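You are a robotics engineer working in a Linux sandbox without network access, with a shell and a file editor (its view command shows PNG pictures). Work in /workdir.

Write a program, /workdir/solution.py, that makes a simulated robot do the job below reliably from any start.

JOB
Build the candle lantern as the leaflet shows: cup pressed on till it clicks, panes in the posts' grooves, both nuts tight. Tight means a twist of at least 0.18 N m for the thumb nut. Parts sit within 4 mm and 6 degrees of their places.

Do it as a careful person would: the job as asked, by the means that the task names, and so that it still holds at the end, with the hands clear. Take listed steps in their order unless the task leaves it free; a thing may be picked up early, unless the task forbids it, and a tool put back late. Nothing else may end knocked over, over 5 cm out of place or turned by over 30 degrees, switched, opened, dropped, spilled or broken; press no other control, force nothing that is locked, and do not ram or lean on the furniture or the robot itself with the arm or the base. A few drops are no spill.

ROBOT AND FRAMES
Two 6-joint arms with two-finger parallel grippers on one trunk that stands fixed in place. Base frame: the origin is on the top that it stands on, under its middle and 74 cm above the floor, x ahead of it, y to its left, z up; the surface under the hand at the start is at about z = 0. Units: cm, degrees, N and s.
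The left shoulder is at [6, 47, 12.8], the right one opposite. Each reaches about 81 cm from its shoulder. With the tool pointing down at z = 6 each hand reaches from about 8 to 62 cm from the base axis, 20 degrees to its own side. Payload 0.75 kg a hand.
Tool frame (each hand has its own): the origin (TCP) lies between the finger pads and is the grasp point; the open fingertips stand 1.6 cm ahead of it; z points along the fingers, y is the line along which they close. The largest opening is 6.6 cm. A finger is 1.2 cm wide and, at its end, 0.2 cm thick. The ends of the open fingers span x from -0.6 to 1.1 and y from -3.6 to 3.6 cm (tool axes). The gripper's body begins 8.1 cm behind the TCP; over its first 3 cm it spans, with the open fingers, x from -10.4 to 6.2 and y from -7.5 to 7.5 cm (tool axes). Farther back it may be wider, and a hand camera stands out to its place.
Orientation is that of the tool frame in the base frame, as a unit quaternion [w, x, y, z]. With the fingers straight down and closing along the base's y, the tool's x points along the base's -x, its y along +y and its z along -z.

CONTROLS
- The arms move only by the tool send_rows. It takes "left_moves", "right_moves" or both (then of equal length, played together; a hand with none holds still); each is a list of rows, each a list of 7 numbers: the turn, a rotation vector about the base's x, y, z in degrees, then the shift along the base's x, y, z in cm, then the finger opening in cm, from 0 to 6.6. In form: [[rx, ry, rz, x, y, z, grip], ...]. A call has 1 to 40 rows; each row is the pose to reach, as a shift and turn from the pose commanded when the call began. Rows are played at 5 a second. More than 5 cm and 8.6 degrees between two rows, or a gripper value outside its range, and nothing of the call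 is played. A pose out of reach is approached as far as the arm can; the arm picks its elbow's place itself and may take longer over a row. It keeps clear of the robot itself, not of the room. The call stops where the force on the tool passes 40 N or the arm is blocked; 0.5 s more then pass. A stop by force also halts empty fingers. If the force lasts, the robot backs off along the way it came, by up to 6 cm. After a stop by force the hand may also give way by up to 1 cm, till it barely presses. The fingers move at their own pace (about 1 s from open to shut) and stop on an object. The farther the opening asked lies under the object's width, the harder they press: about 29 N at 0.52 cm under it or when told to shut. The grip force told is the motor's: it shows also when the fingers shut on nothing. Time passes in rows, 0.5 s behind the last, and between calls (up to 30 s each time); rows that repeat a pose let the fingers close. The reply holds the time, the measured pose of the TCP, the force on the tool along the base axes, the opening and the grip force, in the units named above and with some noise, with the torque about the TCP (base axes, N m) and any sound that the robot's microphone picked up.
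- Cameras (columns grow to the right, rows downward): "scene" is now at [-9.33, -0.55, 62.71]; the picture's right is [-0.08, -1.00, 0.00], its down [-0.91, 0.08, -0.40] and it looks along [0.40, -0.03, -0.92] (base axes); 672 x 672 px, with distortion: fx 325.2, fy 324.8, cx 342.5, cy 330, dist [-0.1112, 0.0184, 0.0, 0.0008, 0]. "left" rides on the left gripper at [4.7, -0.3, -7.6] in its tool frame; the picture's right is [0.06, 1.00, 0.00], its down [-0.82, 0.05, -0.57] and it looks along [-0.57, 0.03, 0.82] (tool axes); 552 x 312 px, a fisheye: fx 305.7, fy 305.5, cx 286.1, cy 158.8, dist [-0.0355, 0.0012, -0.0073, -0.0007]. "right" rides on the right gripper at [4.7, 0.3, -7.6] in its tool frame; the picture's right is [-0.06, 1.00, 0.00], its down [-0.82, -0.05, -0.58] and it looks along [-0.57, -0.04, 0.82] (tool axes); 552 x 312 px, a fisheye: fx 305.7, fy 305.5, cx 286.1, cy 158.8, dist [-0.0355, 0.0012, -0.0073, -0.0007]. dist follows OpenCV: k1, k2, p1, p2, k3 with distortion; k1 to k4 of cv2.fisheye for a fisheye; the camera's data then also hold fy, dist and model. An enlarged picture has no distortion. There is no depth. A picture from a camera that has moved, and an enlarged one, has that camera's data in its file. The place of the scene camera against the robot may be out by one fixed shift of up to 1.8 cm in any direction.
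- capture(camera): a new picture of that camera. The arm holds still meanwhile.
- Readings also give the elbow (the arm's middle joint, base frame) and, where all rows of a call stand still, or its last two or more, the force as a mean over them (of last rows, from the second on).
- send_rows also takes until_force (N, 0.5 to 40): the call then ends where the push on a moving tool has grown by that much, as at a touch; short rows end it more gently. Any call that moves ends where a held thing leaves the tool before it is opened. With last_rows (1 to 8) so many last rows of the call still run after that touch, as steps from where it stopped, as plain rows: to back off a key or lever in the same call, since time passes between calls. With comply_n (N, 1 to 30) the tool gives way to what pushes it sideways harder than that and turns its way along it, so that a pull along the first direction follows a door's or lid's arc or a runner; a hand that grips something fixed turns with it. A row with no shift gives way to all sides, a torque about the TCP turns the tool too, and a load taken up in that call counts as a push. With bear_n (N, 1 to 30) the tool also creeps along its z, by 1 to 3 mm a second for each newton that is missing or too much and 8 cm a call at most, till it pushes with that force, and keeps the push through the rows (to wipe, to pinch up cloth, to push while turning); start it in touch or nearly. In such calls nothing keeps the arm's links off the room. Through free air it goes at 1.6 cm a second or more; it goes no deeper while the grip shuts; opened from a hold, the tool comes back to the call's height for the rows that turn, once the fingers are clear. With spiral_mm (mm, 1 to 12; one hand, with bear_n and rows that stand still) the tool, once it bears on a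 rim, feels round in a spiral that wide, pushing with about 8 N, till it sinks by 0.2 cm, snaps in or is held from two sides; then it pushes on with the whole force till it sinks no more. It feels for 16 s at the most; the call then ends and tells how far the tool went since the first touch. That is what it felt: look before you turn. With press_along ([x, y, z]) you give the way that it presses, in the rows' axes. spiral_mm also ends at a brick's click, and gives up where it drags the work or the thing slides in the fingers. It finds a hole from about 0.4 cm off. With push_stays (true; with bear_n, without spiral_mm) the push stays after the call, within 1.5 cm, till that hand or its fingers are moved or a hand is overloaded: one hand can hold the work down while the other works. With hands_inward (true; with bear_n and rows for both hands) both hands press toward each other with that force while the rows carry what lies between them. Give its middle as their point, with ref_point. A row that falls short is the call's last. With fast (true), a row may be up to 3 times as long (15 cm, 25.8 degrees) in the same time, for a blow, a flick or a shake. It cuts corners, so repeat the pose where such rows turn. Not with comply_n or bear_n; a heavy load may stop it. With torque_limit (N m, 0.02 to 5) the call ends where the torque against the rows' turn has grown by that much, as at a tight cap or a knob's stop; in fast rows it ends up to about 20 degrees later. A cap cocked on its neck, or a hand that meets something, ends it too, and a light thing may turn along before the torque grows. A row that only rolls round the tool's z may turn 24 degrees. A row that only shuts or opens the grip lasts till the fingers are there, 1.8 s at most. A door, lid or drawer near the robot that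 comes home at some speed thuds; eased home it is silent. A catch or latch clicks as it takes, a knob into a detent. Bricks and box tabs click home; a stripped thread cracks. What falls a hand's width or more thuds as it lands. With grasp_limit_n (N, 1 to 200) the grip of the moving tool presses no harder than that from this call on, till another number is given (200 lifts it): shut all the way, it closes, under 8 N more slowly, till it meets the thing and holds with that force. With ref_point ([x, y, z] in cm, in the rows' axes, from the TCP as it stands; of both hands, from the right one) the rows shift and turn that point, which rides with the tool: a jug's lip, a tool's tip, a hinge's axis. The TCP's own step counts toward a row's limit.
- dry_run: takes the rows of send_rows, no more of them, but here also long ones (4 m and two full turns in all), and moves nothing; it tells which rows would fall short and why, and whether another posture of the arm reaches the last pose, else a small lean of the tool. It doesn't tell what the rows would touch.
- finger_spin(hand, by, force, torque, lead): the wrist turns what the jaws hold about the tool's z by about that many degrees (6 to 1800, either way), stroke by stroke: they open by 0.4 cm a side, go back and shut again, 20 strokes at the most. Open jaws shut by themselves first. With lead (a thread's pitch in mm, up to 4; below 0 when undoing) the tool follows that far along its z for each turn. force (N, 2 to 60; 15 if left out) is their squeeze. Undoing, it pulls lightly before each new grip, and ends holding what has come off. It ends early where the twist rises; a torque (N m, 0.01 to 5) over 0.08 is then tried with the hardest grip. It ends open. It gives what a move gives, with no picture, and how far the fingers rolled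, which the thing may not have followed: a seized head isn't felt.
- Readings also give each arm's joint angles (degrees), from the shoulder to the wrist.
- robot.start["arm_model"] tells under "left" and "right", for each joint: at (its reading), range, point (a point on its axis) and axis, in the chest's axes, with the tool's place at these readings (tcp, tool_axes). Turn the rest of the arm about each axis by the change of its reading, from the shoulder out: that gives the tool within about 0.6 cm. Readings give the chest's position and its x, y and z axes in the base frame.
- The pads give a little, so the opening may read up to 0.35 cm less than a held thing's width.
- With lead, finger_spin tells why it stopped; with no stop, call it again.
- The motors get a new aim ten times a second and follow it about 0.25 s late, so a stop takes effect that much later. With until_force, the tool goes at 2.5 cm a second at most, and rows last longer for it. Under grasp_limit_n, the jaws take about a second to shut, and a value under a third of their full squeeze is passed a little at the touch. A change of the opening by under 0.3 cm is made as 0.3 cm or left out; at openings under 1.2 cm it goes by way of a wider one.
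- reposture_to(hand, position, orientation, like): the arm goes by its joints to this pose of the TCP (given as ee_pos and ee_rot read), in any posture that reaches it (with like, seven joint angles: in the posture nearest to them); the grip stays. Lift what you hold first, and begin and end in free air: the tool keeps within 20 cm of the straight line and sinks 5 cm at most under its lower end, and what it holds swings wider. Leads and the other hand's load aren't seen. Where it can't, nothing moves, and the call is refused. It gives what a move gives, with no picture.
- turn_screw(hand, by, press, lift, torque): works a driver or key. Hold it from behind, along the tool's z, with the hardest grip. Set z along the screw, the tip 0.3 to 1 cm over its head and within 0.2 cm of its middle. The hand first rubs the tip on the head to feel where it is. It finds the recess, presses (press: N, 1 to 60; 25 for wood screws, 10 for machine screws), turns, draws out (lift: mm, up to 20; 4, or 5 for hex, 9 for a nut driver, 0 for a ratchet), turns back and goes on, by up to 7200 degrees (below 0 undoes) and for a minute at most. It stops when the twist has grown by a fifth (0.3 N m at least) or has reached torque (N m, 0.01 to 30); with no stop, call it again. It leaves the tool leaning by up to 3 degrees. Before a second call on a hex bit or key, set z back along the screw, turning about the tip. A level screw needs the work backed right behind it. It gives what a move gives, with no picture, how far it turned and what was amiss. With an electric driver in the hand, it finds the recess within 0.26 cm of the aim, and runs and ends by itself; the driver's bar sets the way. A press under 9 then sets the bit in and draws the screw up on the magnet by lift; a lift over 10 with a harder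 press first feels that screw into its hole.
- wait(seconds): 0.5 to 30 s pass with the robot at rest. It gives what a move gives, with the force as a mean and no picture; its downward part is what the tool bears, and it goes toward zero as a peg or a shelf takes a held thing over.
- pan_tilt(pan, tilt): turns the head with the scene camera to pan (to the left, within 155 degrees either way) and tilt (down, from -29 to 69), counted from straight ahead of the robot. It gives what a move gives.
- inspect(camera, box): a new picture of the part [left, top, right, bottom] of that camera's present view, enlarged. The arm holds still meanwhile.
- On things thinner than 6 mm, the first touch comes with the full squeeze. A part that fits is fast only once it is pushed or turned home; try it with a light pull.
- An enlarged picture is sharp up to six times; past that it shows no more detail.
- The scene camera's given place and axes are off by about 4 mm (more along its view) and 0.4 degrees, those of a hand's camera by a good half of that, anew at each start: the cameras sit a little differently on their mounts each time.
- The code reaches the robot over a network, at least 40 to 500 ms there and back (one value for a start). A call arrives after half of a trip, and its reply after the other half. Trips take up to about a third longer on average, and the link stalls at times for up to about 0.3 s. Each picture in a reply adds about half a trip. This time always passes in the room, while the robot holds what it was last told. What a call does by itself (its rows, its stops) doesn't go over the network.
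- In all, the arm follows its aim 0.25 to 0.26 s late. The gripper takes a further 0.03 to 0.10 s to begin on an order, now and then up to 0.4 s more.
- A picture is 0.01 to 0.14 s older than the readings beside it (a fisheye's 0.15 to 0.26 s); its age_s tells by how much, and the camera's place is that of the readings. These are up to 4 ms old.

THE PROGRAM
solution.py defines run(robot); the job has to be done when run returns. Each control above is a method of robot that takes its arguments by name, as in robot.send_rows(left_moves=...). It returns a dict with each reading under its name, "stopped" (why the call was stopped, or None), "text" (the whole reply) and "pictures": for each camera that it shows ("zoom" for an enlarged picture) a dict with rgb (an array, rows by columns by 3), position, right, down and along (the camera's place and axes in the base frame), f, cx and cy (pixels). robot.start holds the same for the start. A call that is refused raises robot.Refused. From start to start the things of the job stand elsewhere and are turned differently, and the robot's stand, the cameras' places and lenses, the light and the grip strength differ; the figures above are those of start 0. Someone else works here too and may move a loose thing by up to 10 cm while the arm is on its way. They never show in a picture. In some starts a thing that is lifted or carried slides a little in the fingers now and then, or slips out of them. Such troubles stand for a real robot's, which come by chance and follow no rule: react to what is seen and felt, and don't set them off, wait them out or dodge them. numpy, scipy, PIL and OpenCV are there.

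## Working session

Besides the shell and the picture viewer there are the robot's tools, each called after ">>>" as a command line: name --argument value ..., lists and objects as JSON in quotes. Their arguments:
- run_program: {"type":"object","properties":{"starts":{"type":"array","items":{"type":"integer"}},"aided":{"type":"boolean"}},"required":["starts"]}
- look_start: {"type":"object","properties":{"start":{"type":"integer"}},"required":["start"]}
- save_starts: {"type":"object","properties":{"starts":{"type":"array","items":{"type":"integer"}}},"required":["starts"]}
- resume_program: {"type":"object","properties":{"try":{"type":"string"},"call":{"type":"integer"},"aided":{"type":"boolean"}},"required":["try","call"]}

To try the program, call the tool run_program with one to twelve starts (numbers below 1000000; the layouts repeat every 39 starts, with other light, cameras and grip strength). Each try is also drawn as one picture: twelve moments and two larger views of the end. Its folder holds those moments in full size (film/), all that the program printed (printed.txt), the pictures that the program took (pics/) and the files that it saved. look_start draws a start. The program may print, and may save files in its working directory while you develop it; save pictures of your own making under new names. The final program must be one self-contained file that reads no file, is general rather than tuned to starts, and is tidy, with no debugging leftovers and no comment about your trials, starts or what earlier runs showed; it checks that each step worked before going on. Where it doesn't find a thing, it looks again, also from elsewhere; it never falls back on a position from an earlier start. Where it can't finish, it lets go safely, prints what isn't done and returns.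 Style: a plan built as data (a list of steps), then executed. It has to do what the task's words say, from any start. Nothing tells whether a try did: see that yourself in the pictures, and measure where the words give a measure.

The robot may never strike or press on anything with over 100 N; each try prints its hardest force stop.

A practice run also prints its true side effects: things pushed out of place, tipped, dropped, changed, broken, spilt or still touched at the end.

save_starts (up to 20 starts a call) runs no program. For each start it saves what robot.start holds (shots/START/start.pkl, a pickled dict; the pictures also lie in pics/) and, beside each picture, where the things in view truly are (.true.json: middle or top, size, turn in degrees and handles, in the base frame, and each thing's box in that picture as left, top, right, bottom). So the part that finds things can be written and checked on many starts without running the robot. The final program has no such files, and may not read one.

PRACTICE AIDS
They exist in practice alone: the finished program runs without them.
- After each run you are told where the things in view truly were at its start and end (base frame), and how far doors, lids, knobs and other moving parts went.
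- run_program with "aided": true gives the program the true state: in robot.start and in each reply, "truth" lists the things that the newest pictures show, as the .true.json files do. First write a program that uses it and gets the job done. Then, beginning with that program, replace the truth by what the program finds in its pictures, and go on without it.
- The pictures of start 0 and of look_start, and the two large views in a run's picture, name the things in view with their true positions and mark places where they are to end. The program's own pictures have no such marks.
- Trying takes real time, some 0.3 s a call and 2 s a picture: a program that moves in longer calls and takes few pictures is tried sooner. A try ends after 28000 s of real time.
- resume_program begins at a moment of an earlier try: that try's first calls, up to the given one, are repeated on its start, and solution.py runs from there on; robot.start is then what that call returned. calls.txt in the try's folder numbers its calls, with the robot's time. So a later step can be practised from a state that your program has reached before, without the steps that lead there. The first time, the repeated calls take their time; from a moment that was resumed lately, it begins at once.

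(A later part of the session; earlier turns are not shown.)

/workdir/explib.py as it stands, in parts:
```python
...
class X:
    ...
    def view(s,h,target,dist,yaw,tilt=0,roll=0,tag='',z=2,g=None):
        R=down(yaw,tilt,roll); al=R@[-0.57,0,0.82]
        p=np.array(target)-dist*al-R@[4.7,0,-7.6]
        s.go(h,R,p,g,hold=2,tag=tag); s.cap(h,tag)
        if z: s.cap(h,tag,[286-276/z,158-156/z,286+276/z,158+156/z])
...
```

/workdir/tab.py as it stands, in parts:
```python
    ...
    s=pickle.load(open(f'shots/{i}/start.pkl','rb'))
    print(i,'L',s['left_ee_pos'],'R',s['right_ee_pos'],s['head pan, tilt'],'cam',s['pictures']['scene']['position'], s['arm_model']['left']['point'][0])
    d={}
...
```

>>> run_program --starts '[5]' --aided true

```text
start 5: the program ran to its end; ended at 79 s after 72 calls; force stops 0; side effects: none; picture: runs/005_start5/film.png
truly, at the start (base frame, cm): lantern base middle [31.1, -0.7, 9.5], turned -163.0 degrees; beeswax candle middle [14.0, -1.1, 3.5], turned 154.0 degrees; corner post middle [42.5, 30.4, 8.5], turned -90.0 degrees; glass pane middle [40.5, -24.4, 7.0], turned 0.0 degrees; corner post middle [42.5, 24.8, 8.5], turned 0.0 degrees; glass pane middle [40.5, -29.4, 7.0], turned 0.0 degrees; corner post middle [42.5, 19.2, 8.5], turned -90.0 degrees; glass pane middle [40.5, -34.6, 7.0], turned 0.0 degrees; corner post middle [42.5, 13.6, 8.5], turned 180.0 degrees; glass pane middle [40.5, -39.4, 7.0], turned 0.0 degrees; top frame middle [13.7, 26.9, 0.8], turned -157.0 degrees; copper hood middle [24.9, -26.6, 2.8], turned 123.0 degrees; strap handle middle [29.8, -45.3, 3.8], turned -92.0 degrees; candle cup middle [12.7, -19.2, 1.7], turned 74.0 degrees; thumb nut middle [24.4,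 -13.4, 0.8], turned 17.0 degrees; thumb nut middle [43.1, -49.9, 0.8], turned 27.0 degrees
truly, at the end (base frame, cm): lantern base middle [31.1, -0.7, 9.5], turned -163.0 degrees; beeswax candle middle [14.0, -1.1, 3.5], turned 154.0 degrees; corner post middle [42.5, 30.4, 8.5], turned -90.0 degrees; glass pane middle [40.5, -24.4, 7.0], turned 0.0 degrees; corner post middle [42.5, 24.8, 8.5], turned 0.0 degrees; glass pane middle [40.5, -29.4, 7.0], turned 0.0 degrees; corner post middle [42.5, 19.2, 8.5], turned -90.0 degrees; glass pane middle [40.5, -34.6, 7.0], turned 0.0 degrees; corner post middle [42.5, 13.6, 8.5], turned 180.0 degrees; glass pane middle [40.5, -39.4, 7.0], turned 0.0 degrees; top frame middle [13.7, 26.9, 0.8], turned -157.0 degrees; copper hood middle [24.9, -26.6, 2.8], turned 123.0 degrees; strap handle middle [29.8, -45.3, 3.8], turned -92.0 degrees; candle cup middle [12.7, -19.2, 1.7], turned 74.0 degrees; thumb nut middle [24.4, -13.4, 0.8], turned 17.0 degrees; thumb nut middle [43.1, -49.9, 0.8], turned 27.0 degrees
 
base left t 25.0 p [26.3   7.62 27.67] err [-0.17  0.55 -0.43] [-1.7 -1.  -0.1] F [-9.1, 15.5, -9.4] g 6.6 0.1 None 
base left t 27.3 p [33.14 10.89 26.73] err [ 0.02  0.2  -1.31] [-1.   1.7  0. ] F [12.1, -16.6, 7.5] g 6.6 0.1 None 
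base left t 30.9 p [20.04  3.33 26.73] err [-0.09  0.49 -0.44] [ 0.3 -2.2 -0.3] F [-6.5, 15.7, -9.3] g 6.6 0.0 None 
base left t 33.6 p [22.37 14.43 14.13] err [-0.25  0.62 -0.49] [-1.2 -0.7  0. ] F [4.9, -8.1, 0.5] g 6.6 0.1 None 
 left t 35.9 p [22. 25. 30.] err [-0.25  0.5  -0.53] [-1.3 -0.6  0.1] F [-1.5, 1.0, -5.0] g 6.6 0.2 None 
pane right t 37.8 p [ 33.13 -34.68  22.44] err [-0.09  0.   -0.24] [-0.3  0.4 -0.1] F [8.2, 3.1, 4.5] g 6.6 0.0 None 
 right t 39.6 p [ 22. -28.  26.] err [ 0.06 -0.28 -0.24] [-0.2  0.2 -0.3] F [1.2, 1.4, -3.7] g 6.6 0.1 None 
base right t 41.8 p [ 21.66 -11.95  22.68] err [-0.04 -0.32 -0.08] [-0.1 -0.   0.1] F [-3.3, -8.5, -2.9] g 6.6 0.2 None 
base right t 43.7 p [ 24.46 -18.96  18.19] err [-0.09  0.09 -0.25] [-0.4  0.6 -0.1] F [5.9, 6.5, 2.6] g 6.6 0.1 None 
 right t 45.5 p [ 20. -28.  26.] err [-0.13  0.12 -0.36] [-0.1  0.3  0.4] F [-1.1, 1.7, -5.4] g 6.6 0.0 None 
nut right t 48.1 p [ 21.56 -16.79   6.52] err [-0.17 -0.29  0.26] [ 0.5 -0.3 -0.1] F [0.7, -1.4, 3.8] g 6.6 0.1 None 
 right t 50.0 p [ 20. -28.  20.] err [-0.3  -0.04 -0.43] [-0.2  0.2  0.1] F [0.2, 1.4, -4.8] g 6.6 0.1 None 
cup right t 52.2 p [ 10.88 -24.19   6.67] err [ 0.01 -0.2   0.49] [ 0.6 -0.1 -0.2] F [1.8, 0.1, 4.8] g 6.6 0.1 None 
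candle right t 54.4 p [10.82 -9.84  9.98] err [-0.07 -0.58 -0.11] [-0.2  0.2 -0.1] F [0.1, -6.8, -0.2] g 6.6 0.0 None 
 right t 56.9 p [ 20. -28.  24.] err [-0.27  0.01 -0.41] [-0.1  0.3  0.2] F [0.1, 0.6, -5.0] g 6.6 0.1 None 
 right t 59.0 p [ 20. -12.  26.] err [-0.18 -0.22 -0.2 ] [-0.3 -0.6  0.2] F [-2.4, -7.7, -5.5] g 6.6 0.1 None 
 right t 62.3 p [ 20. -12.  26.] err [-0.16  0.02 -0.13] [-0.1  0.4 -0.1] F [-1.1, -2.1, -1.5] g 6.6 0.1 None 
 right t 65.6 p [ 20. -12.  26.] err [-0.18 -0.07 -0.1 ] [-0.8  1.1  0. ] F [-2.3, -4.2, -1.6] g 6.6 0.0 None 
 right t 69.0 p [ 20. -12.  26.] err [-0.04  0.13 -0.47] [-0.4  1.1  0.4] F [4.3, 9.2, 5.5] g 6.6 0.0 None 
 right t 72.2 p [ 20. -12.  26.] err [ 0.01  0.   -0.44] [-1.1 -0.3  0.1] F [0.9, 1.5, -1.2] g 6.6 0.0 None 
gripside left t 75.0 p [20.   10.98 33.61] err [-0.08  0.53 -0.1 ] [-2.   0.1 -0.1] F [1.2, -1.6, 4.1] g 6.6 0.0 None 
 right t 78.3 p [ 20. -12.  26.] err [-0.1   0.05 -0.39] [-0.5  0.6 -0.2] F [1.4, 6.2, 1.5] g 2.02 0.1 None
```

```bash
cd /workdir; cat > mont.py <<'E'
import sys,pickle,cv2,numpy as np
def mont(ims,cols,out,w=None):
    H=max(i.shape[0] for i in ims); W=max(i.shape[1] for i in ims)
    rows=(len(ims)+cols-1)//cols
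    M=np.zeros((rows*H,cols*W,3),np.uint8)
    for j,i in enumerate(ims): M[j//cols*H:j//cols*H+i.shape[0],j%cols*W:j%cols*W+i.shape[1]]=i
    if w: M=cv2.resize(M,None,fx=w/M.shape[1],fy=w/M.shape[1],interpolation=cv2.INTER_AREA)
    cv2.imwrite(out,M[...,::-1])
if __name__=='__main__':
    L=[l for l in pickle.load(open(sys.argv[1]+'/log.pkl','rb')) if l[5] is not None]
    if len(sys.argv)==2:
        for i,l in enumerate(L): print(i,l[0],l[1],l[5]['rgb'].shape,l[5]['f'],end=' | ')
    else:
        mont([L[i][5]['rgb'] for i in map(int,sys.argv[3:])],int(sys.argv[2]),'pics/m.png')
E
python3 mont.py runs/005_start5; python3 mont.py runs/005_start5 3 0 1 3 4 5 7 8 10 11 20 21 27
```

```text
0 post left (312, 552, 3) 305.7 | 1 post left (552, 552, 3) 548.6 | 2 post left (312, 552, 3) 305.7 | 3 post left (552, 552, 3) 548.6 | 4 postside left (312, 552, 3) 305.7 | 5 postside left (552, 552, 3) 548.6 | 6 postfoot left (312, 552, 3) 305.7 | 7 postfoot left (552, 552, 3) 548.6 | 8 frame left (312, 552, 3) 305.7 | 9 frame left (312, 552, 3) 305.7 | 10 base left (312, 552, 3) 305.7 | 11 base left (552, 552, 3) 548.6 | 12 base left (312, 552, 3) 305.7 | 13 base left (552, 552, 3) 548.6 | 14 base left (312, 552, 3) 305.7 | 15 base left (552, 552, 3) 548.6 | 16 base left (312, 552, 3) 305.7 | 17 base left (552, 552, 3) 548.6 | 18 base left (312, 552, 3) 305.7 | 19 base left (552, 552, 3) 548.6 | 20 pane right (312, 552, 3) 305.7 | 21 pane right (552, 552, 3) 548.6 | 22 base right (312, 552, 3) 305.7 | 23 base right (552, 552, 3) 548.6 | 24 base right (312, 552, 3) 305.7 | 25 base right (552, 552, 3) 548.6 | 26 nut right (312, 552, 3) 305.7 | 27 nut right (552, 552, 3) 1192.6 | 28 cup right (312, 552, 3) 305.7 | 29 cup right (552, 552, 3) 876.2 | 30 candle right (312, 552, 3) 305.7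 | 31 candle right (552, 552, 3) 548.6 | 32 grip scene (672, 672, 3) 768.2 | 33 grip scene (672, 672, 3) 768.2 | 34 grip scene (672, 672, 3) 768.2 | 35 gripside left (312, 552, 3) 305.7 | 36 gripside left (552, 552, 3) 548.6 | 37 gripside left (312, 552, 3) 305.7 | 38 gripside left (552, 552, 3) 548.6 | 
```

View /workdir/pics/m.png

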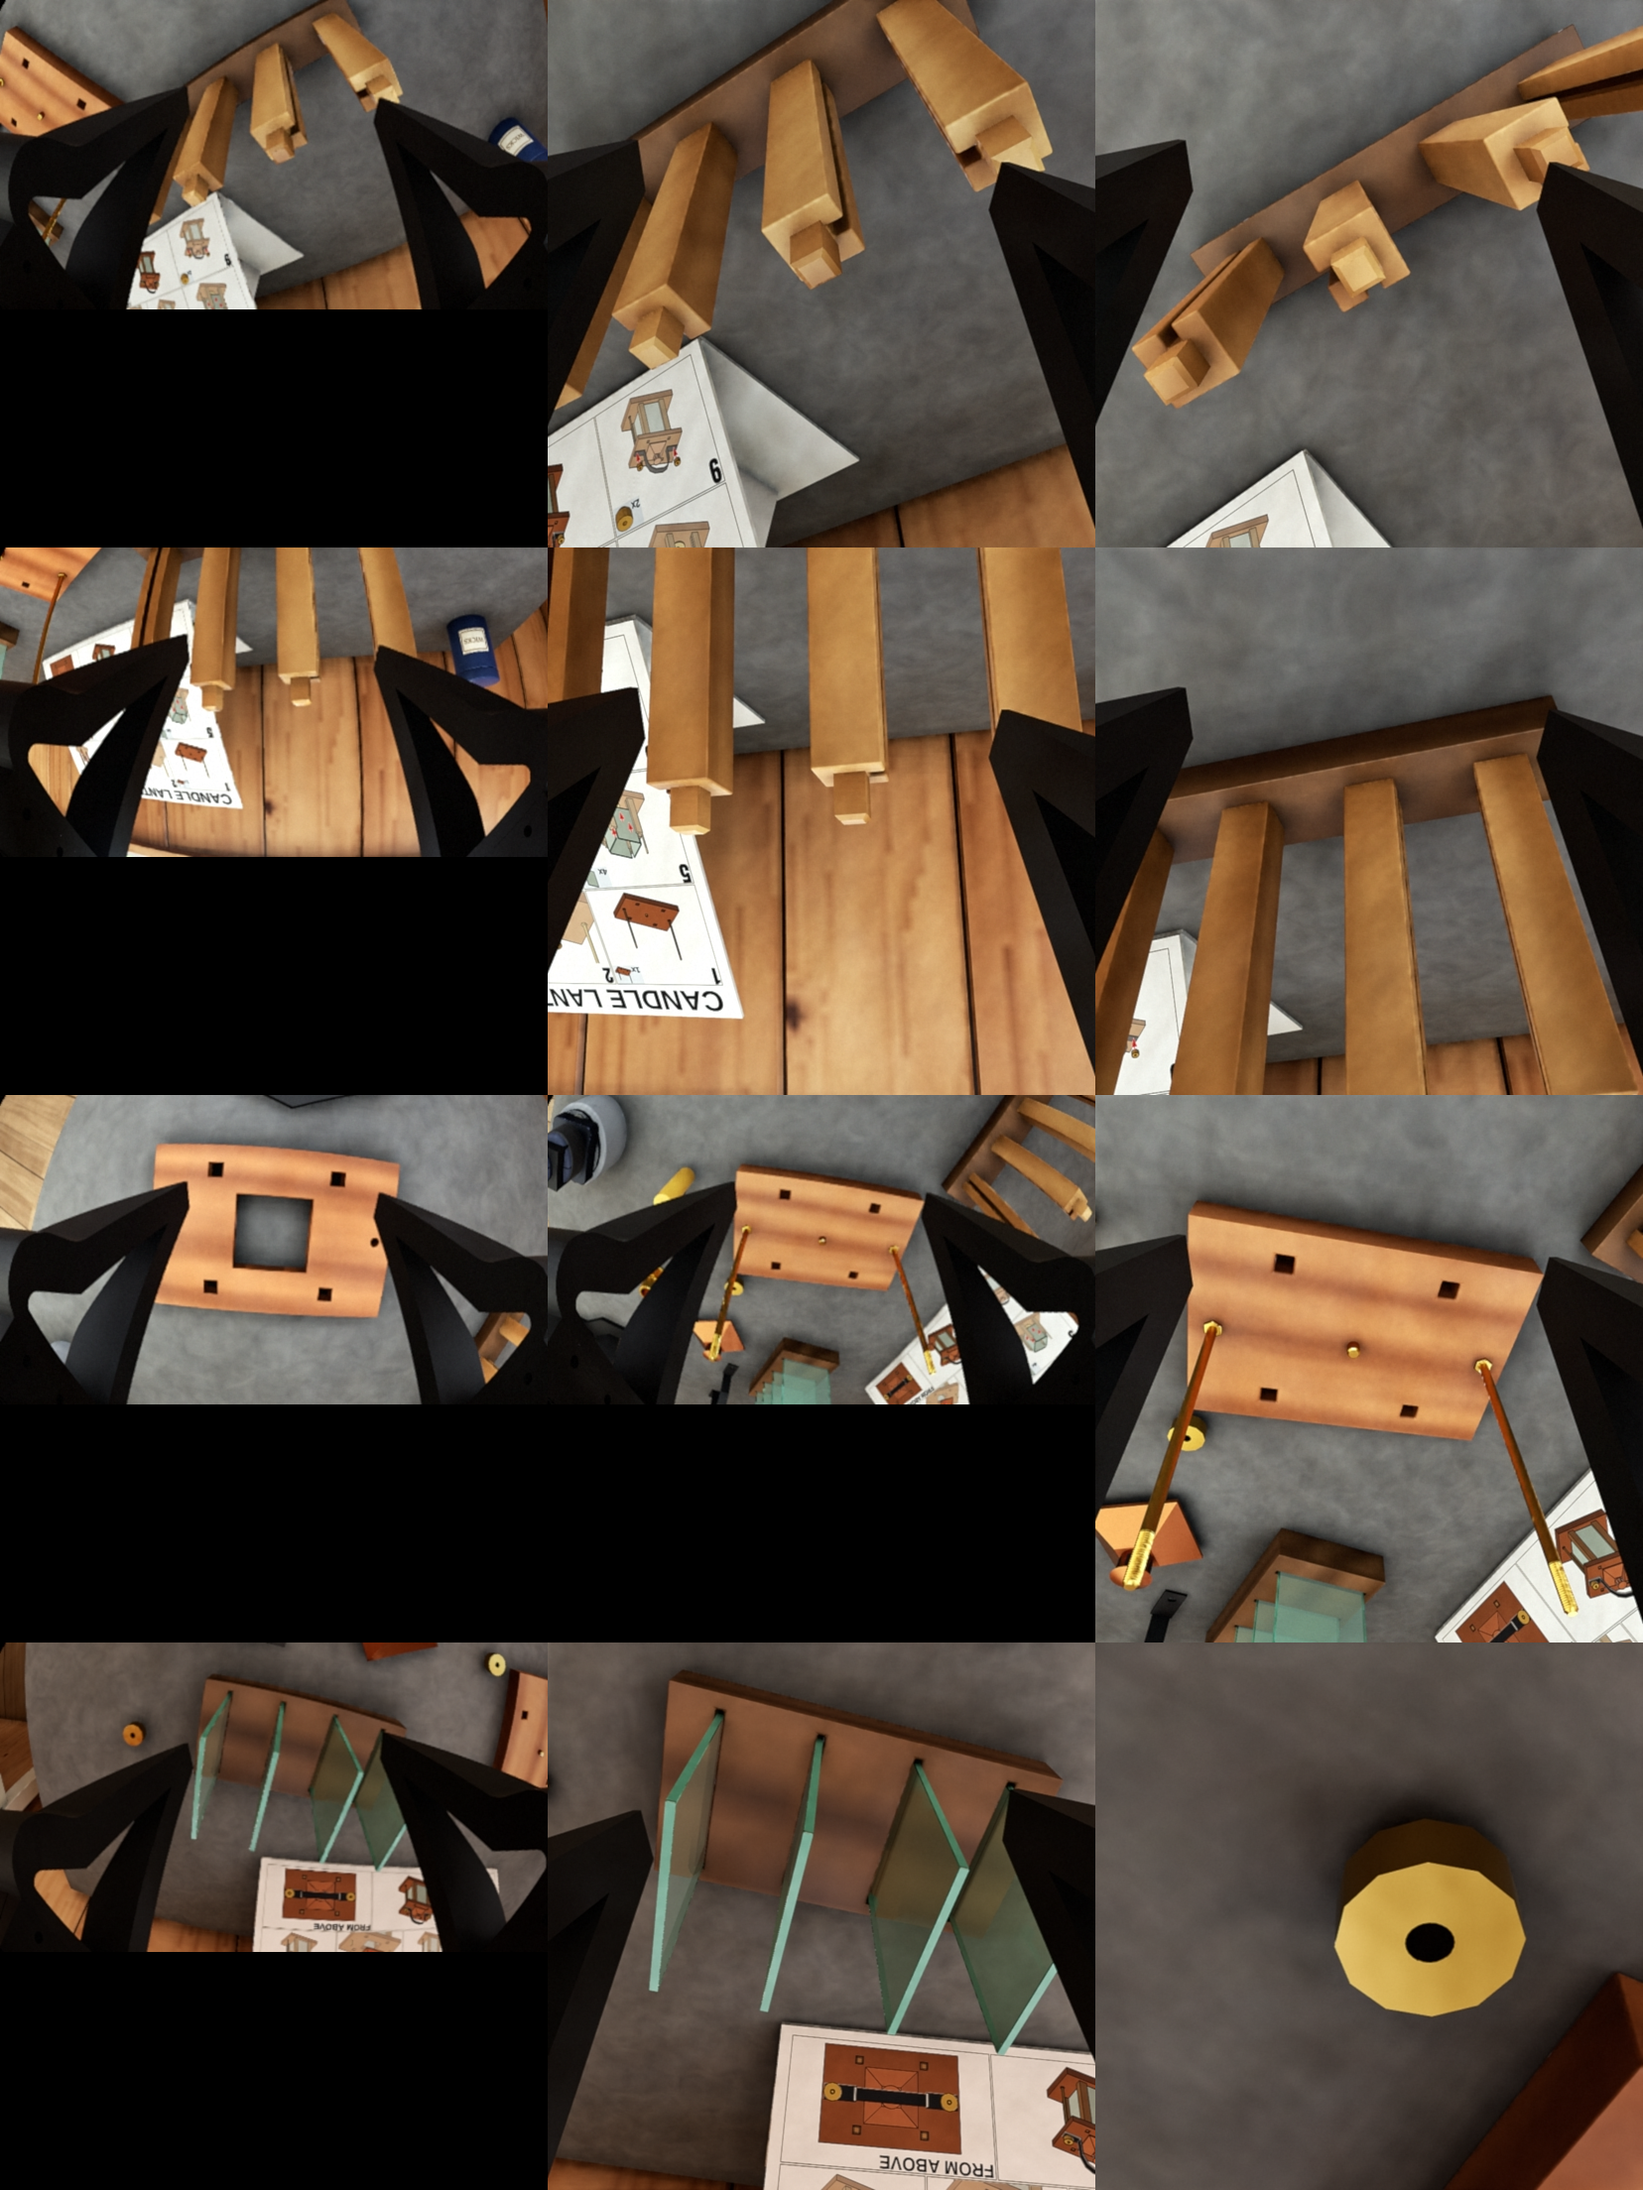

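```bash
cd /workdir; python3 - <<'E'
from mont import *
L=[l for l in pickle.load(open('runs/005_start5/log.pkl','rb')) if l[5] is not None]
g=lambda i:(255*(cv2.resize(L[i][5]['rgb'],(552,552))/255)**0.55).astype(np.uint8)
mont([g(i) for i in (32,33,34,36,38,31)],3,'pics/m.png')
E
```

```text
(no output)
```

View /workdir/pics/m.png

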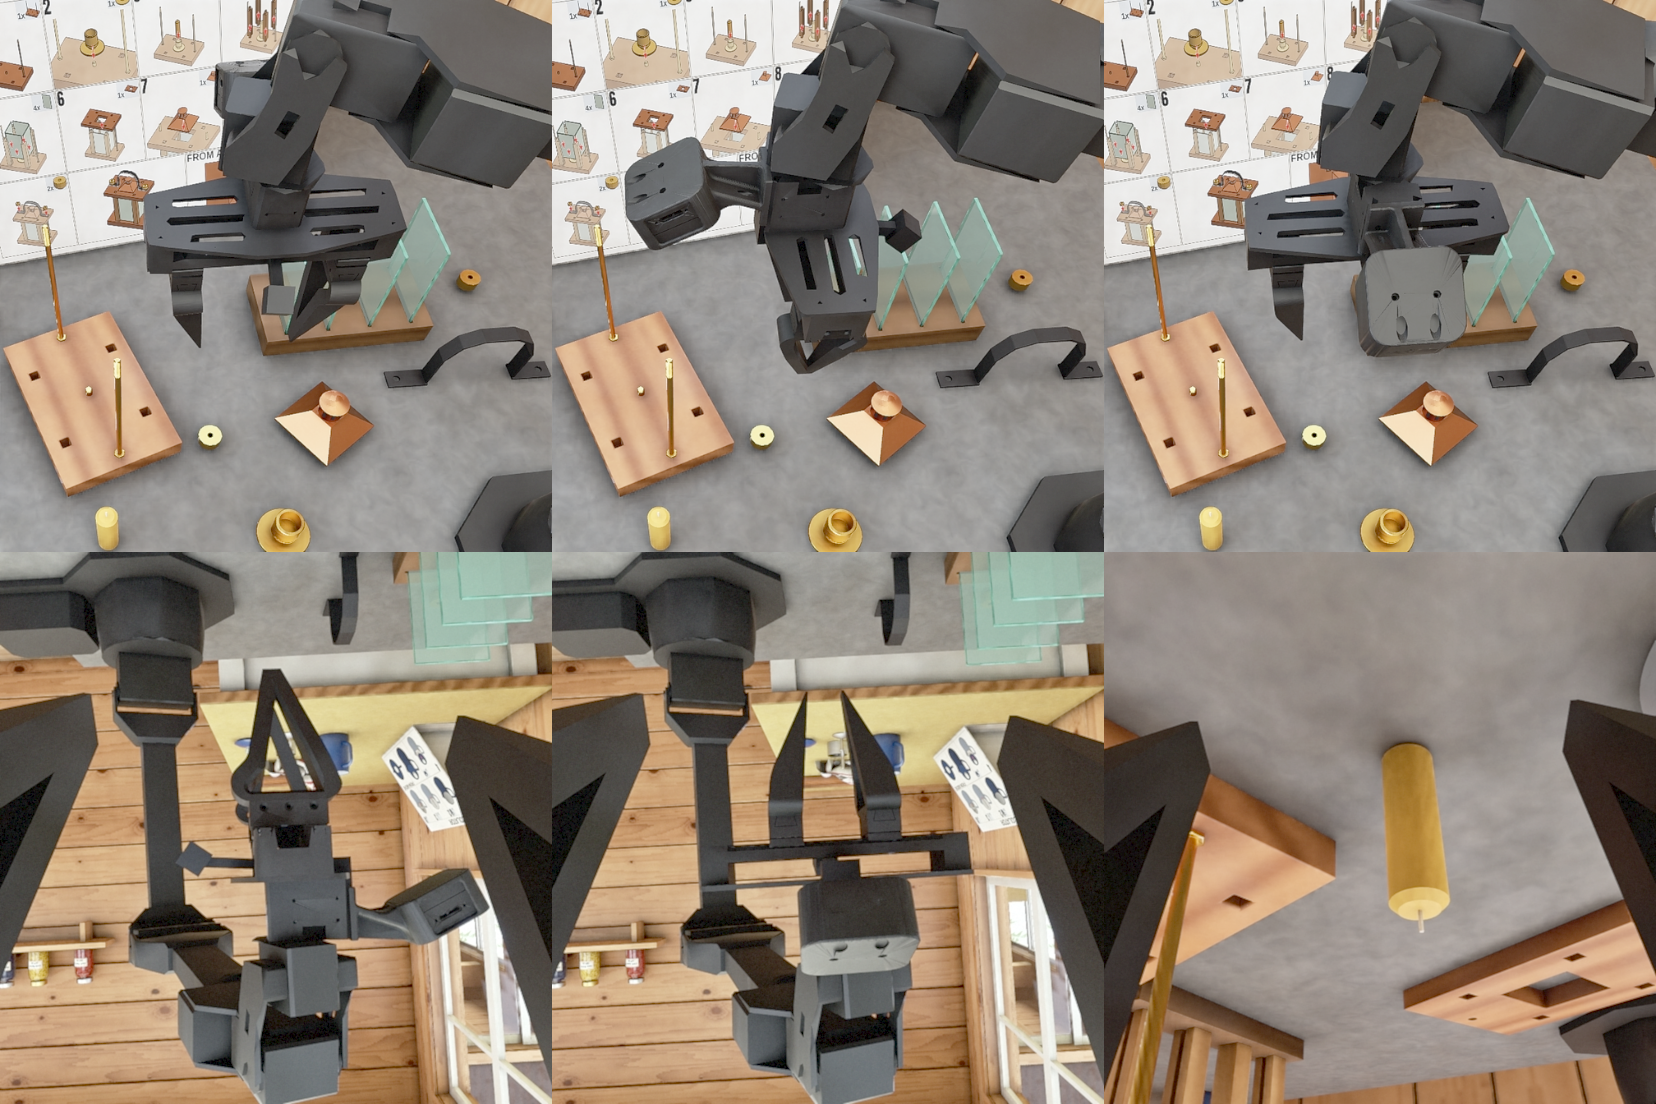

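```bash
mkdir -p /workdir/src; cd /workdir
cat > src/a_geom.py <<'E'
import cv2
import numpy as np
from scipy.spatial.transform import Rotation

X, Y, Z = np.eye(3)


# ---------------------------------------------------------------- geometry (cm, degrees)

def rot(vector):
    """Rotation matrix of a rotation vector in degrees."""
    return cv2.Rodrigues(np.radians(np.asarray(vector, float)))[0]


def turn_of(matrix):
    """Rotation vector, in degrees, of a rotation matrix or a pose."""
    return Rotation.from_matrix(matrix[:3, :3]).as_rotvec(degrees=True)


def pose(place=(0, 0, 0), axes=np.eye(3)):
    result = np.eye(4)
    result[:3, :3], result[:3, 3] = axes, place
    return result


def flat(x, y, yaw=0.0, z=0.0):
    """Pose of an upright thing."""
    return pose((x, y, z), rot(yaw * Z))


def inv(frame):
    return pose(-frame[:3, :3].T @ frame[:3, 3], frame[:3, :3].T)


def apply(frame, points):
    return np.asarray(points, float) @ frame[:3, :3].T + frame[:3, 3]


def shifted(frame, shift):
    return pose(frame[:3, 3] + shift, frame[:3, :3])


def yaw_of(frame):
    return np.degrees(np.arctan2(frame[1, 0], frame[0, 0]))


def lean_of(frame):
    return np.degrees(np.arccos(np.clip(frame[2, 2], -1, 1)))


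def wrap(angle, period=360.0):
    return (angle + period / 2) % period - period / 2


def length(vector):
    return np.linalg.norm(vector, axis=-1)


def unit(vector):
    return vector / np.maximum(length(vector), 1e-9)[..., None]


def offset(goal, frame):
    """Shift and turn, in the world's axes, that take frame to goal."""
    return np.r_[goal[:3, 3] - frame[:3, 3], turn_of(goal[:3, :3] @ frame[:3, :3].T)]


def moved(frame, step):
    """Inverse of offset."""
    return pose(frame[:3, 3] + step[:3], rot(step[3:]) @ frame[:3, :3])


def hand_down(heading, tilt=0.0):
    """Tool axes: fingers down, camera looking along heading, fingertips swung that way by tilt."""
    return rot(heading * Z) @ rot(-tilt * Y) @ np.diag([-1.0, 1.0, -1.0])
E
cat > src/b_shape.py <<'E'


# ---------------------------------------------------------------- shapes

def oblong(half_x, half_y, z, x=0.0, y=0.0):
    return np.array([[x + a * half_x, y + b * half_y, z] for a, b in ((-1, -1), (1, -1), (1, 1), (-1, 1))])


def ring(radius, z, x=0.0, y=0.0, sides=20):
    angles = np.arange(sides) * 2 * np.pi / sides
    return np.c_[x + radius * np.cos(angles), y + radius * np.sin(angles), np.full(sides, z)]


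class Shape:
    """A thing's outline: edges that pictures show, and convex solids that hide what is behind them."""

    def __init__(self):
        self.edges = np.zeros((0, 14))  # two ends, the two faces' normals, outline only, weight
        self.solids = []                # planes (normal, distance) of each solid
        self.corners = []

    def line(self, start, end, normal, other=None, outline=False, weight=1.0):
        other = normal if other is None else other
        self.edges = np.vstack([self.edges, np.r_[start, end, normal, other, outline, weight]])
        return self

    def loop(self, points, normal=Z, weight=1.0):
        for start, end in zip(points, np.roll(points, -1, 0)):
            self.line(start, end, normal, weight=weight)
        return self

    def block(self, low, high, weights=(1.0, 1.0, 1.0), solid=True):
        """A solid between two polygons; weights are for its lower rim, its sides and its upper rim."""
        count = len(low)
        middle = np.r_[low, high].mean(0)
        after = np.roll(np.arange(count), -1)
        normals = unit(np.vstack([np.cross(low[after] - low, high - low),
                                  np.cross(low[1] - low[0], low[2] - low[1]),
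                                  np.cross(high[1] - high[0], high[2] - high[1])]))
        anchors = np.vstack([low, low[:1], high[:1]])
        normals *= np.sign(np.sum(normals * (anchors - middle), 1))[:, None]
        for i, j in enumerate(after):
            if weights[0]:
                self.line(low[i], low[j], normals[i], normals[-2], weight=weights[0])
            if weights[1]:
                self.line(low[j], high[j], normals[i], normals[j], count > 8, weights[1])
            if weights[2]:
                self.line(high[i], high[j], normals[i], normals[-1], weight=weights[2])
        if solid:
            self.solids.append(np.c_[normals, np.sum(normals * anchors, 1)])
            self.corners.append(np.r_[low, high])
        return self

    def box(self, half_x, half_y, bottom, top, x=0.0, y=0.0, **options):
        return self.block(oblong(half_x, half_y, bottom, x, y), oblong(half_x, half_y, top, x, y), **options)

    def round(self, radius, bottom, top, x=0.0, y=0.0, sides=20, **options):
        return self.block(ring(radius, bottom, x, y, sides), ring(radius, top, x, y, sides), **options)

    def hides(self, points, eye, margin=-0.03):
        """Which of the points a solid hides from the eye (all in the shape's own frame)."""
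        hidden = np.zeros(len(points), bool)
        for planes in self.solids:
            at_point = points @ planes[:, :3].T - planes[:, 3] - margin
            at_eye = planes[:, :3] @ eye - planes[:, 3] - margin
            slope = at_eye - at_point
            crossing = -at_point / np.where(np.abs(slope) < 1e-9, 1e-9, slope)
            enters = np.where(slope < 0, crossing, 0).max(1).clip(0)
            leaves = np.where(slope >= 0, crossing, 1).min(1).clip(None, 1)
            hidden |= enters < leaves
        return hidden


class Body:
    """Something with a pose: free in the room, or riding on a parent (a hand, the lantern's base)."""

    def __init__(self, name, shape=None, local=np.eye(4), parent=None):
        self.name, self.shape, self.local, self.parent = name, shape, local.copy(), parent

    @property
    def pose(self):
        return self.local if self.parent is None else self.parent.pose @ self.local

    @pose.setter
    def pose(self, value):
        self.local = value.copy() if self.parent is None else inv(self.parent.pose) @ value

    @property
    def place(self):
        return self.pose[:3, 3]

    def attach(self, parent):
        now = self.pose
        self.parent = parent
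        self.pose = now

    def rides_on(self, other):
        return self is other or (self.parent is not None and self.parent.rides_on(other))
E
cat > src/d_view.py <<'E'


# ---------------------------------------------------------------- pictures

def camera_pose(picture):
    axes = np.array([picture["right"], picture["down"], picture["along"]], float).T
    return pose(picture["position"], Rotation.from_matrix(axes).as_matrix())


class Lens:
    def __init__(self, picture):
        self.focal = np.array([picture["f"], picture.get("fy", picture["f"])])
        self.centre = np.array([picture["cx"], picture["cy"]])
        self.size = np.array(picture["rgb"].shape[1::-1])
        self.model = picture.get("model")
        self.dist = np.asarray(picture.get("dist", np.zeros(5)), float)

    def project(self, points):
        """Pixels of points given in the camera's frame."""
        plane = points[..., :2] / np.maximum(points[..., 2:], 1e-3)
        k = self.dist
        if self.model == "fisheye":
            radius = np.maximum(length(plane), 1e-9)[..., None]
            a = np.minimum(np.arctan(radius), 1.3)
            plane = plane / radius * a * (1 + k[0] * a**2 + k[1] * a**4 + k[2] * a**6 + k[3] * a**8)
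        elif self.model:
            plane = plane.clip(-3, 3)
            x, y = plane[..., 0], plane[..., 1]
            r2 = x * x + y * y
            gain = 1 + k[0] * r2 + k[1] * r2**2 + k[4] * r2**3
            plane = np.stack([x * gain + 2 * k[2] * x * y + k[3] * (r2 + 2 * x * x),
                              y * gain + 2 * k[3] * x * y + k[2] * (r2 + 2 * y * y)], -1)
        return plane * self.focal + self.centre - PIXEL_CENTRE

    def rays(self, pixels):
        """Directions, in the camera's frame, of pixels."""
        pixels = np.asarray(pixels, float).reshape(-1, 1, 2) + PIXEL_CENTRE
        matrix = np.array([[self.focal[0], 0, self.centre[0]], [0, self.focal[1], self.centre[1]], [0, 0, 1]])
        undo = cv2.fisheye.undistortPoints if self.model == "fisheye" else cv2.undistortPoints
        plane = undo(pixels, matrix, self.dist).reshape(-1, 2)
        return unit(np.c_[plane, np.ones(len(plane))])


PIXEL_CENTRE = 0.5


class View:
    """A picture, and the camera (a Body) that took it."""

    def __init__(self, picture, camera):
        self.rgb, self.lens, self.camera = picture["rgb"], Lens(picture), camera
        light = cv2.GaussianBlur(np.sqrt(self.rgb.astype(np.float32) + 12) * 16, (0, 0), 0.8)
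        self.slopes = [cv2.Sobel(light, cv2.CV_32F, *order, ksize=3) / 8 for order in ((1, 0), (0, 1))]
        self._maps = {}

    def project(self, points):
        return self.lens.project(apply(inv(self.camera.pose), points))

    def inside(self, pixels, margin=3):
        return np.all((pixels > margin) & (pixels < self.lens.size - 1 - margin), -1)

    def on_level(self, pixels, z):
        """Where the pixels' rays meet the level z."""
        eye = self.camera.pose
        rays = self.lens.rays(pixels) @ eye[:3, :3].T
        return eye[:3, 3] + rays * ((z - eye[2, 3]) / np.minimum(rays[:, 2], -1e-3))[:, None]

    def colours(self, points):
        pixels = np.rint(self.project(points)).astype(int).clip(0, self.lens.size - 1)
        return self.rgb[pixels[..., 1], pixels[..., 0]].astype(float)

    def hidden(self, points, bodies):
        hidden = np.zeros(len(points), bool)
        for body in bodies:
            back = inv(body.pose)
            hidden |= body.shape.hides(apply(back, points), apply(back, self.camera.place))
        return hidden

    def samples(self, body, screens, spacing=5.0):
        """Points along the body's visible edges: place and direction (its own frame) and weight."""
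        edges, frame = body.shape.edges, body.pose
        eye = apply(inv(frame), self.camera.place)
        facing = [np.sum(unit(eye - edges[:, :3]) * edges[:, k:k + 3], 1) for k in (6, 9)]
        edges = edges[np.where(edges[:, 12] > 0, facing[0] * facing[1] < 0, np.maximum(*facing) > 0.03)]
        span = length(self.project(apply(frame, edges[:, :3])) - self.project(apply(frame, edges[:, 3:6])))
        counts = np.clip(np.rint(span / spacing), 1, 40).astype(int)
        index = np.repeat(np.arange(len(edges)), counts)
        share = (np.arange(len(index)) - np.repeat(np.cumsum(counts) - counts, counts) + 1.0) / (counts[index] + 1)
        along = (edges[:, 3:6] - edges[:, :3])[index]
        points = edges[index, :3] + along * share[:, None]
        weights = edges[index, 13] * np.minimum(span / counts / spacing, 1.0)[index]
        world = apply(frame, points)
        keep = self.inside(self.project(world)) & (apply(inv(self.camera.pose), world)[:, 2] > 2)
        keep[keep] = ~self.hidden(world[keep], {body, *screens})
        return points[keep], unit(along[keep]), weights[keep]

    def normals(self, points, directions):
        """Pixels of edge points, and the direction across the edge there."""
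        pixels = self.project(points)
        along = unit(self.project(points + 0.02 * directions) - pixels)
        return pixels, np.stack([-along[..., 1], along[..., 0]], -1)

    def profiles(self, pixels, normals, reach):
        """Strength of edges that run the right way, sampled across each edge point."""
        steps = np.arange(-reach, reach + 1, dtype=np.float32)
        along = np.c_[normals[:, 1], -normals[:, 0]]
        total = [0, 0]
        for side in (-1.5, 0, 1.5):
            grid = ((pixels + side * along)[:, None] + steps[None, :, None] * normals[:, None]).astype(np.float32)
            total = [t + cv2.remap(s, grid, None, cv2.INTER_LINEAR) / 3 for t, s in zip(total, self.slopes)]
        across, lengthwise = [length(total[0] * n[:, None, :1] + total[1] * n[:, None, 1:]) for n in (normals, along)]
        return np.sqrt(np.maximum(across**2 - lengthwise**2, 0))

    def edge_maps(self, blur):
        """For eight directions, how near each pixel is to an edge of that direction (0 to 1)."""
        if blur not in self._maps:
            maps = []
            for angle in np.arange(8) * np.pi / 8:
                c, s = float(np.cos(angle)), float(np.sin(angle))
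                across = (c * self.slopes[0] + s * self.slopes[1])**2
                lengthwise = (c * self.slopes[1] - s * self.slopes[0])**2
                strength = np.sqrt(np.maximum(across.sum(2) - 3 * lengthwise.sum(2), 0))
                strength = strength**2 / (strength**2 + EDGE_LEVEL**2)
                wide = cv2.dilate(strength, np.ones((2 * (blur // 2) + 1,) * 2, np.uint8))
                maps.append(np.pad(cv2.GaussianBlur(wide, (0, 0), 0.3 + blur / 2), 1))
            self._maps[blur] = np.array(maps)
        return self._maps[blur]

    def edge_scores(self, pixels, normals, blur):
        bins = np.rint(np.arctan2(normals[..., 1], normals[..., 0]) * 8 / np.pi).astype(int) % 8
        cells = (np.rint(pixels) + 1).clip(0, self.lens.size + 1).astype(int)
        return self.edge_maps(blur)[bins, cells[..., 1], cells[..., 0]]


EDGE_LEVEL = 4.0


# ---------------------------------------------------------------- fitting shapes to pictures

class Loose:
    """A body whose pose a fit may change, with how far (cm, degrees) about its pivot it is likely to be out."""

    def __init__(self, body, shift, turn, pivot=(0, 0, 0), axes=np.eye(3)):
        self.body, self.pivot = body, pose(pivot)
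        self.spread = np.r_[np.ones(3) * shift, np.ones(3) * turn].clip(1e-4)
        self.root = np.kron(np.eye(2), axes) * self.spread
        self.first = body.local.copy()

    def frame(self):
        return self.body.pose @ self.pivot

    def step(self, amount):
        self.body.pose = moved(self.frame(), self.root @ amount) @ inv(self.pivot)

    def strain(self):
        """How far it has gone, in units of the likely error."""
        first = self.first if self.body.parent is None else self.body.parent.pose @ self.first
        return np.linalg.solve(self.root, offset(self.frame(), first @ self.pivot))

    def undo(self):
        self.body.local = self.first.copy()


class Trace:
    """The edge points of one body in one view."""

    def __init__(self, view, body, screens, spacing=5.0):
        self.view, self.body = view, body
        self.points, self.directions, self.weights = view.samples(body, screens, spacing)

    def locate(self):
        frame = self.body.pose
        self.world = apply(frame, self.points)
        self.pixels, self.normals = self.view.normals(self.world, self.directions @ frame[:3, :3].T)

    def flow(self, loose):
        """Pixel motion of each point for each unit of each loose body's error."""
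        eye = inv(self.view.camera.pose)
        local = apply(eye, self.world)
        jacobian = np.stack([self.view.lens.project(local + 0.01 * axis) - self.pixels for axis in eye[:3, :3].T], -1)
        blocks = []
        for item in loose:
            sign = int(self.body.rides_on(item.body)) - int(self.view.camera.rides_on(item.body))
            lever = np.radians(np.cross((self.world - item.frame()[:3, 3])[:, None], jacobian))
            blocks.append(sign * 100 * np.concatenate([jacobian, lever], 2) @ item.root)
        return np.concatenate(blocks, 2)

    def match(self, reach, width):
        """For each point: the distance to the likeliest edge across it, and how clear that edge is."""
        strength = self.view.profiles(self.pixels, self.normals, reach + 1)
        left, mid, right = strength[:, :-2], strength[:, 1:-1], strength[:, 2:]
        places = np.arange(-reach, reach + 1) + (0.5 * (left - right) / np.minimum(left - 2 * mid + right, -1e-6)).clip(-1, 1)
        clear = ((mid >= left) & (mid > right)) * mid**2 / (mid**2 + EDGE_LEVEL**2)
        best = np.argmax(clear * mid**0.3 * np.exp(-0.5 * (places / width)**2), 1)
        rows = np.arange(len(best))
        return places[rows, best], clear[rows, best]


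class Fit:
    """Moves loose bodies until their shapes' edges lie on the pictures' edges."""

    def __init__(self, views, bodies, loose, screens=()):
        self.views, self.bodies, self.loose = views, bodies, loose
        self.screens = [*bodies, *screens]
        self.support, self.seen, self.doubt = {}, {}, None

    def traces(self, spacing=5.0):
        traces = [Trace(view, body, self.screens, spacing) for view in self.views for body in self.bodies]
        return [trace for trace in traces if len(trace.points) > 2]

    def state(self):
        return [item.body.local.copy() for item in self.loose]

    def restore(self, state):
        for item, local in zip(self.loose, state):
            item.body.local = local.copy()

    def step(self, amount):
        for k, item in enumerate(self.loose):
            item.step(amount[6 * k:6 * k + 6])

    def refine(self, widths=(4, 3, 2, 1.5, 1, 1), traces=None):
        traces = self.traces() if traces is None else traces
        size = 6 * len(self.loose)
        for width in widths:
            normal, pull = np.eye(size), -np.concatenate([item.strain() for item in self.loose])
            self.support = dict.fromkeys(self.bodies, 0.0)
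            self.seen = dict.fromkeys(self.bodies, 1e-6)
            for trace in traces:
                trace.locate()
                gap, clear = trace.match(int(2 * width + 1), width)
                rows = np.einsum("ni,nij->nj", trace.normals, trace.flow(self.loose))
                weight = trace.weights * clear / (1 + (gap / (0.8 * width))**2)**2 / (1.2 * width)**2
                normal += rows.T @ (rows * weight[:, None])
                pull += rows.T @ (gap * weight)
                self.support[trace.body] += np.sum(trace.weights * clear * np.exp(-0.5 * (gap / 1.0)**2))
                self.seen[trace.body] += trace.weights.sum()
            self.doubt = np.linalg.inv(normal)
            self.step(self.doubt @ pull)
        return self

    def quality(self, body=None):
        """The share of a body's expected edges (or of all) that the pictures bear out."""
        bodies = self.bodies if body is None else [body]
        return sum(self.support[b] for b in bodies) / sum(self.seen[b] for b in bodies)

    def search(self, tries=3000, keep=5):
        """Try many poses within the likely error, refine the best few, and stay with the best."""
        traces = self.traces(7.0)
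        if not traces:
            return self.refine(traces=traces)
        for trace in traces:
            trace.locate()
        start, size = self.state(), 6 * len(self.loose)
        flows = [trace.flow(self.loose) for trace in traces]
        picks = [np.linspace(0, len(t.points) - 1, min(len(t.points), 120)).astype(int) for t in traces]
        total = sum(trace.weights.sum() for trace in traces)

        def score(amounts, blur):
            result = -0.003 * np.sum(amounts**2, 1)
            for trace, flow, pick in zip(traces, flows, picks):
                pixels = trace.pixels[pick] + (amounts @ flow[pick].reshape(-1, size).T).reshape(len(amounts), -1, 2)
                hits = trace.view.edge_scores(pixels, trace.normals[pick], blur) @ trace.weights[pick]
                result = result + hits * len(trace.points) / len(pick) / total
            return result

        stacked = np.concatenate([flow.reshape(-1, size) for flow in flows])
        power, ways = np.linalg.eigh(2 * stacked.T @ stacked / len(stacked))
        sway = np.sqrt(power.clip(1e-9))
        random = np.random.default_rng(0)
        amounts = np.vstack([np.zeros(size), 1.2 * random.standard_normal((tries, size))])
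        blur = int(np.clip(sway.max() / 5, 2, 8))
        scores = score(amounts, blur)
        seeds = []
        for index in np.argsort(-scores):
            if all(length((amounts[index] - seed) @ ways * sway) > 1.5 * blur for seed in seeds):
                seeds.append(amounts[index])
                if len(seeds) == 3 * keep:
                    break
        seeds = np.array(seeds)
        for stride, blur in ((blur, blur), (blur / 2, blur), (2.5, 2), (1.5, 2), (1.0, 2)):
            jumps = random.standard_normal((len(seeds), 60, size)) * np.minimum(0.5, 0.6 * stride / sway) @ ways.T
            jumps[:, 0] = 0
            trials = seeds[:, None] + jumps
            scores = score(trials.reshape(-1, size), blur).reshape(len(seeds), -1)
            seeds = trials[np.arange(len(seeds)), scores.argmax(1)]
        results = []
        for seed in seeds[np.argsort(-scores.max(1))[:keep]]:
            self.restore(start)
            self.step(seed)
            self.refine((3, 2, 1.5, 1), traces)
            strain = np.concatenate([item.strain() for item in self.loose])
            results.append((self.quality() - 0.003 * strain @ strain, self.state()))
        self.restore(max(results, key=lambda result: result[0])[1])
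        return self.refine((2, 1.5, 1, 1))
E
cat > dev.py <<'E'
import glob,pickle,json,sys,time
for f in sorted(glob.glob('/workdir/src/*.py')): exec(compile(open(f).read(),f,'exec'))
np.set_printoptions(precision=2,suppress=True,linewidth=180)
from mont import mont
def pics(run): return [l for l in pickle.load(open(run+'/log.pkl','rb')) if l[5] is not None]
def overlay(view,bodies,screens=(),k=1,crop=None,gamma=0.8):
    im=cv2.resize((255*(view.rgb/255)**gamma).astype(np.uint8),None,fx=k,fy=k,interpolation=cv2.INTER_CUBIC)
    allp=[]
    for b in bodies:
        t=Trace(view,b,[*bodies,*screens],4.0)
        if len(t.points)==0: continue
        t.locate(); gap,clear=t.match(3,1); allp.append(t.pixels)
        for p,g,c in zip(t.pixels,gap,clear):
            q=np.rint((p+0.5)*k-0.5).astype(int)
            im[max(q[1],0):q[1]+1+(k>1),max(q[0],0):q[0]+1+(k>1)]=(0,255,0) if abs(g)<1 and c>0.4 else (255,0,255)
    if crop and allp:
        a=np.vstack(allp); c=((a.min(0)+a.max(0))/2*k).astype(int); c=c.clip(crop//2,np.maximum(np.array(im.shape[1::-1])-crop//2,crop//2))
        im=im[max(c[1]-crop//2,0):c[1]+crop//2,max(c[0]-crop//2,0):c[0]+crop//2]
    return im
def filepic(base):
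    p=json.load(open(base+'.json')); p['rgb']=cv2.imread(base+'.png')[...,::-1].copy(); return p
def rectify(view,frame,hx,hy,s=40):
    gx,gy=np.meshgrid(np.arange(-hx,hx,1/s),np.arange(hy,-hy,-1/s))
    px=view.project(apply(frame,np.stack([gx,gy,0*gx],-1))).astype(np.float32)
    return cv2.remap(view.rgb,px,None,cv2.INTER_CUBIC)
E
cat > t1.py <<'E'
from dev import *
def base(T=2.2,h=4.5,s=0.55,r=8.2):
    b=Shape().box(10,6.8,0,T,weights=(0.0,0.5,1))
    return b
ims=[]
for name,i,T,tr in (('base',8,2.2,flat(31.1,-0.7,-163)),('frame',9,1.6,flat(13.7,26.9,-157))):
    p=filepic('runs/003_start5/pics/%03d_zoom'%i)
    cam=Body('cam',None,camera_pose(p)); v=View(p,cam)
    b=Body(name,base(T),tr)
    t=time.time(); f=Fit([v],[b],[Loose(cam,1.0,0.4)]).search(); print(time.time()-t,f.quality(),offset(cam.pose,camera_pose(p)))
    ims.append(overlay(v,[b])); r=rectify(v,b.pose@flat(0,0,0,T),11,7.5,40)
    ims.append(r)
mont(ims,2,'pics/m.png')
E
python3 t1.py
```

```text
0.48468017578125 0.9469324530645761 [ 0.51  0.61 -0.51  0.42 -0.64 -0.66]
0.39404892921447754 0.9669171603766528 [ 0.34  0.58 -0.4   0.25 -0.6  -0.63]
```

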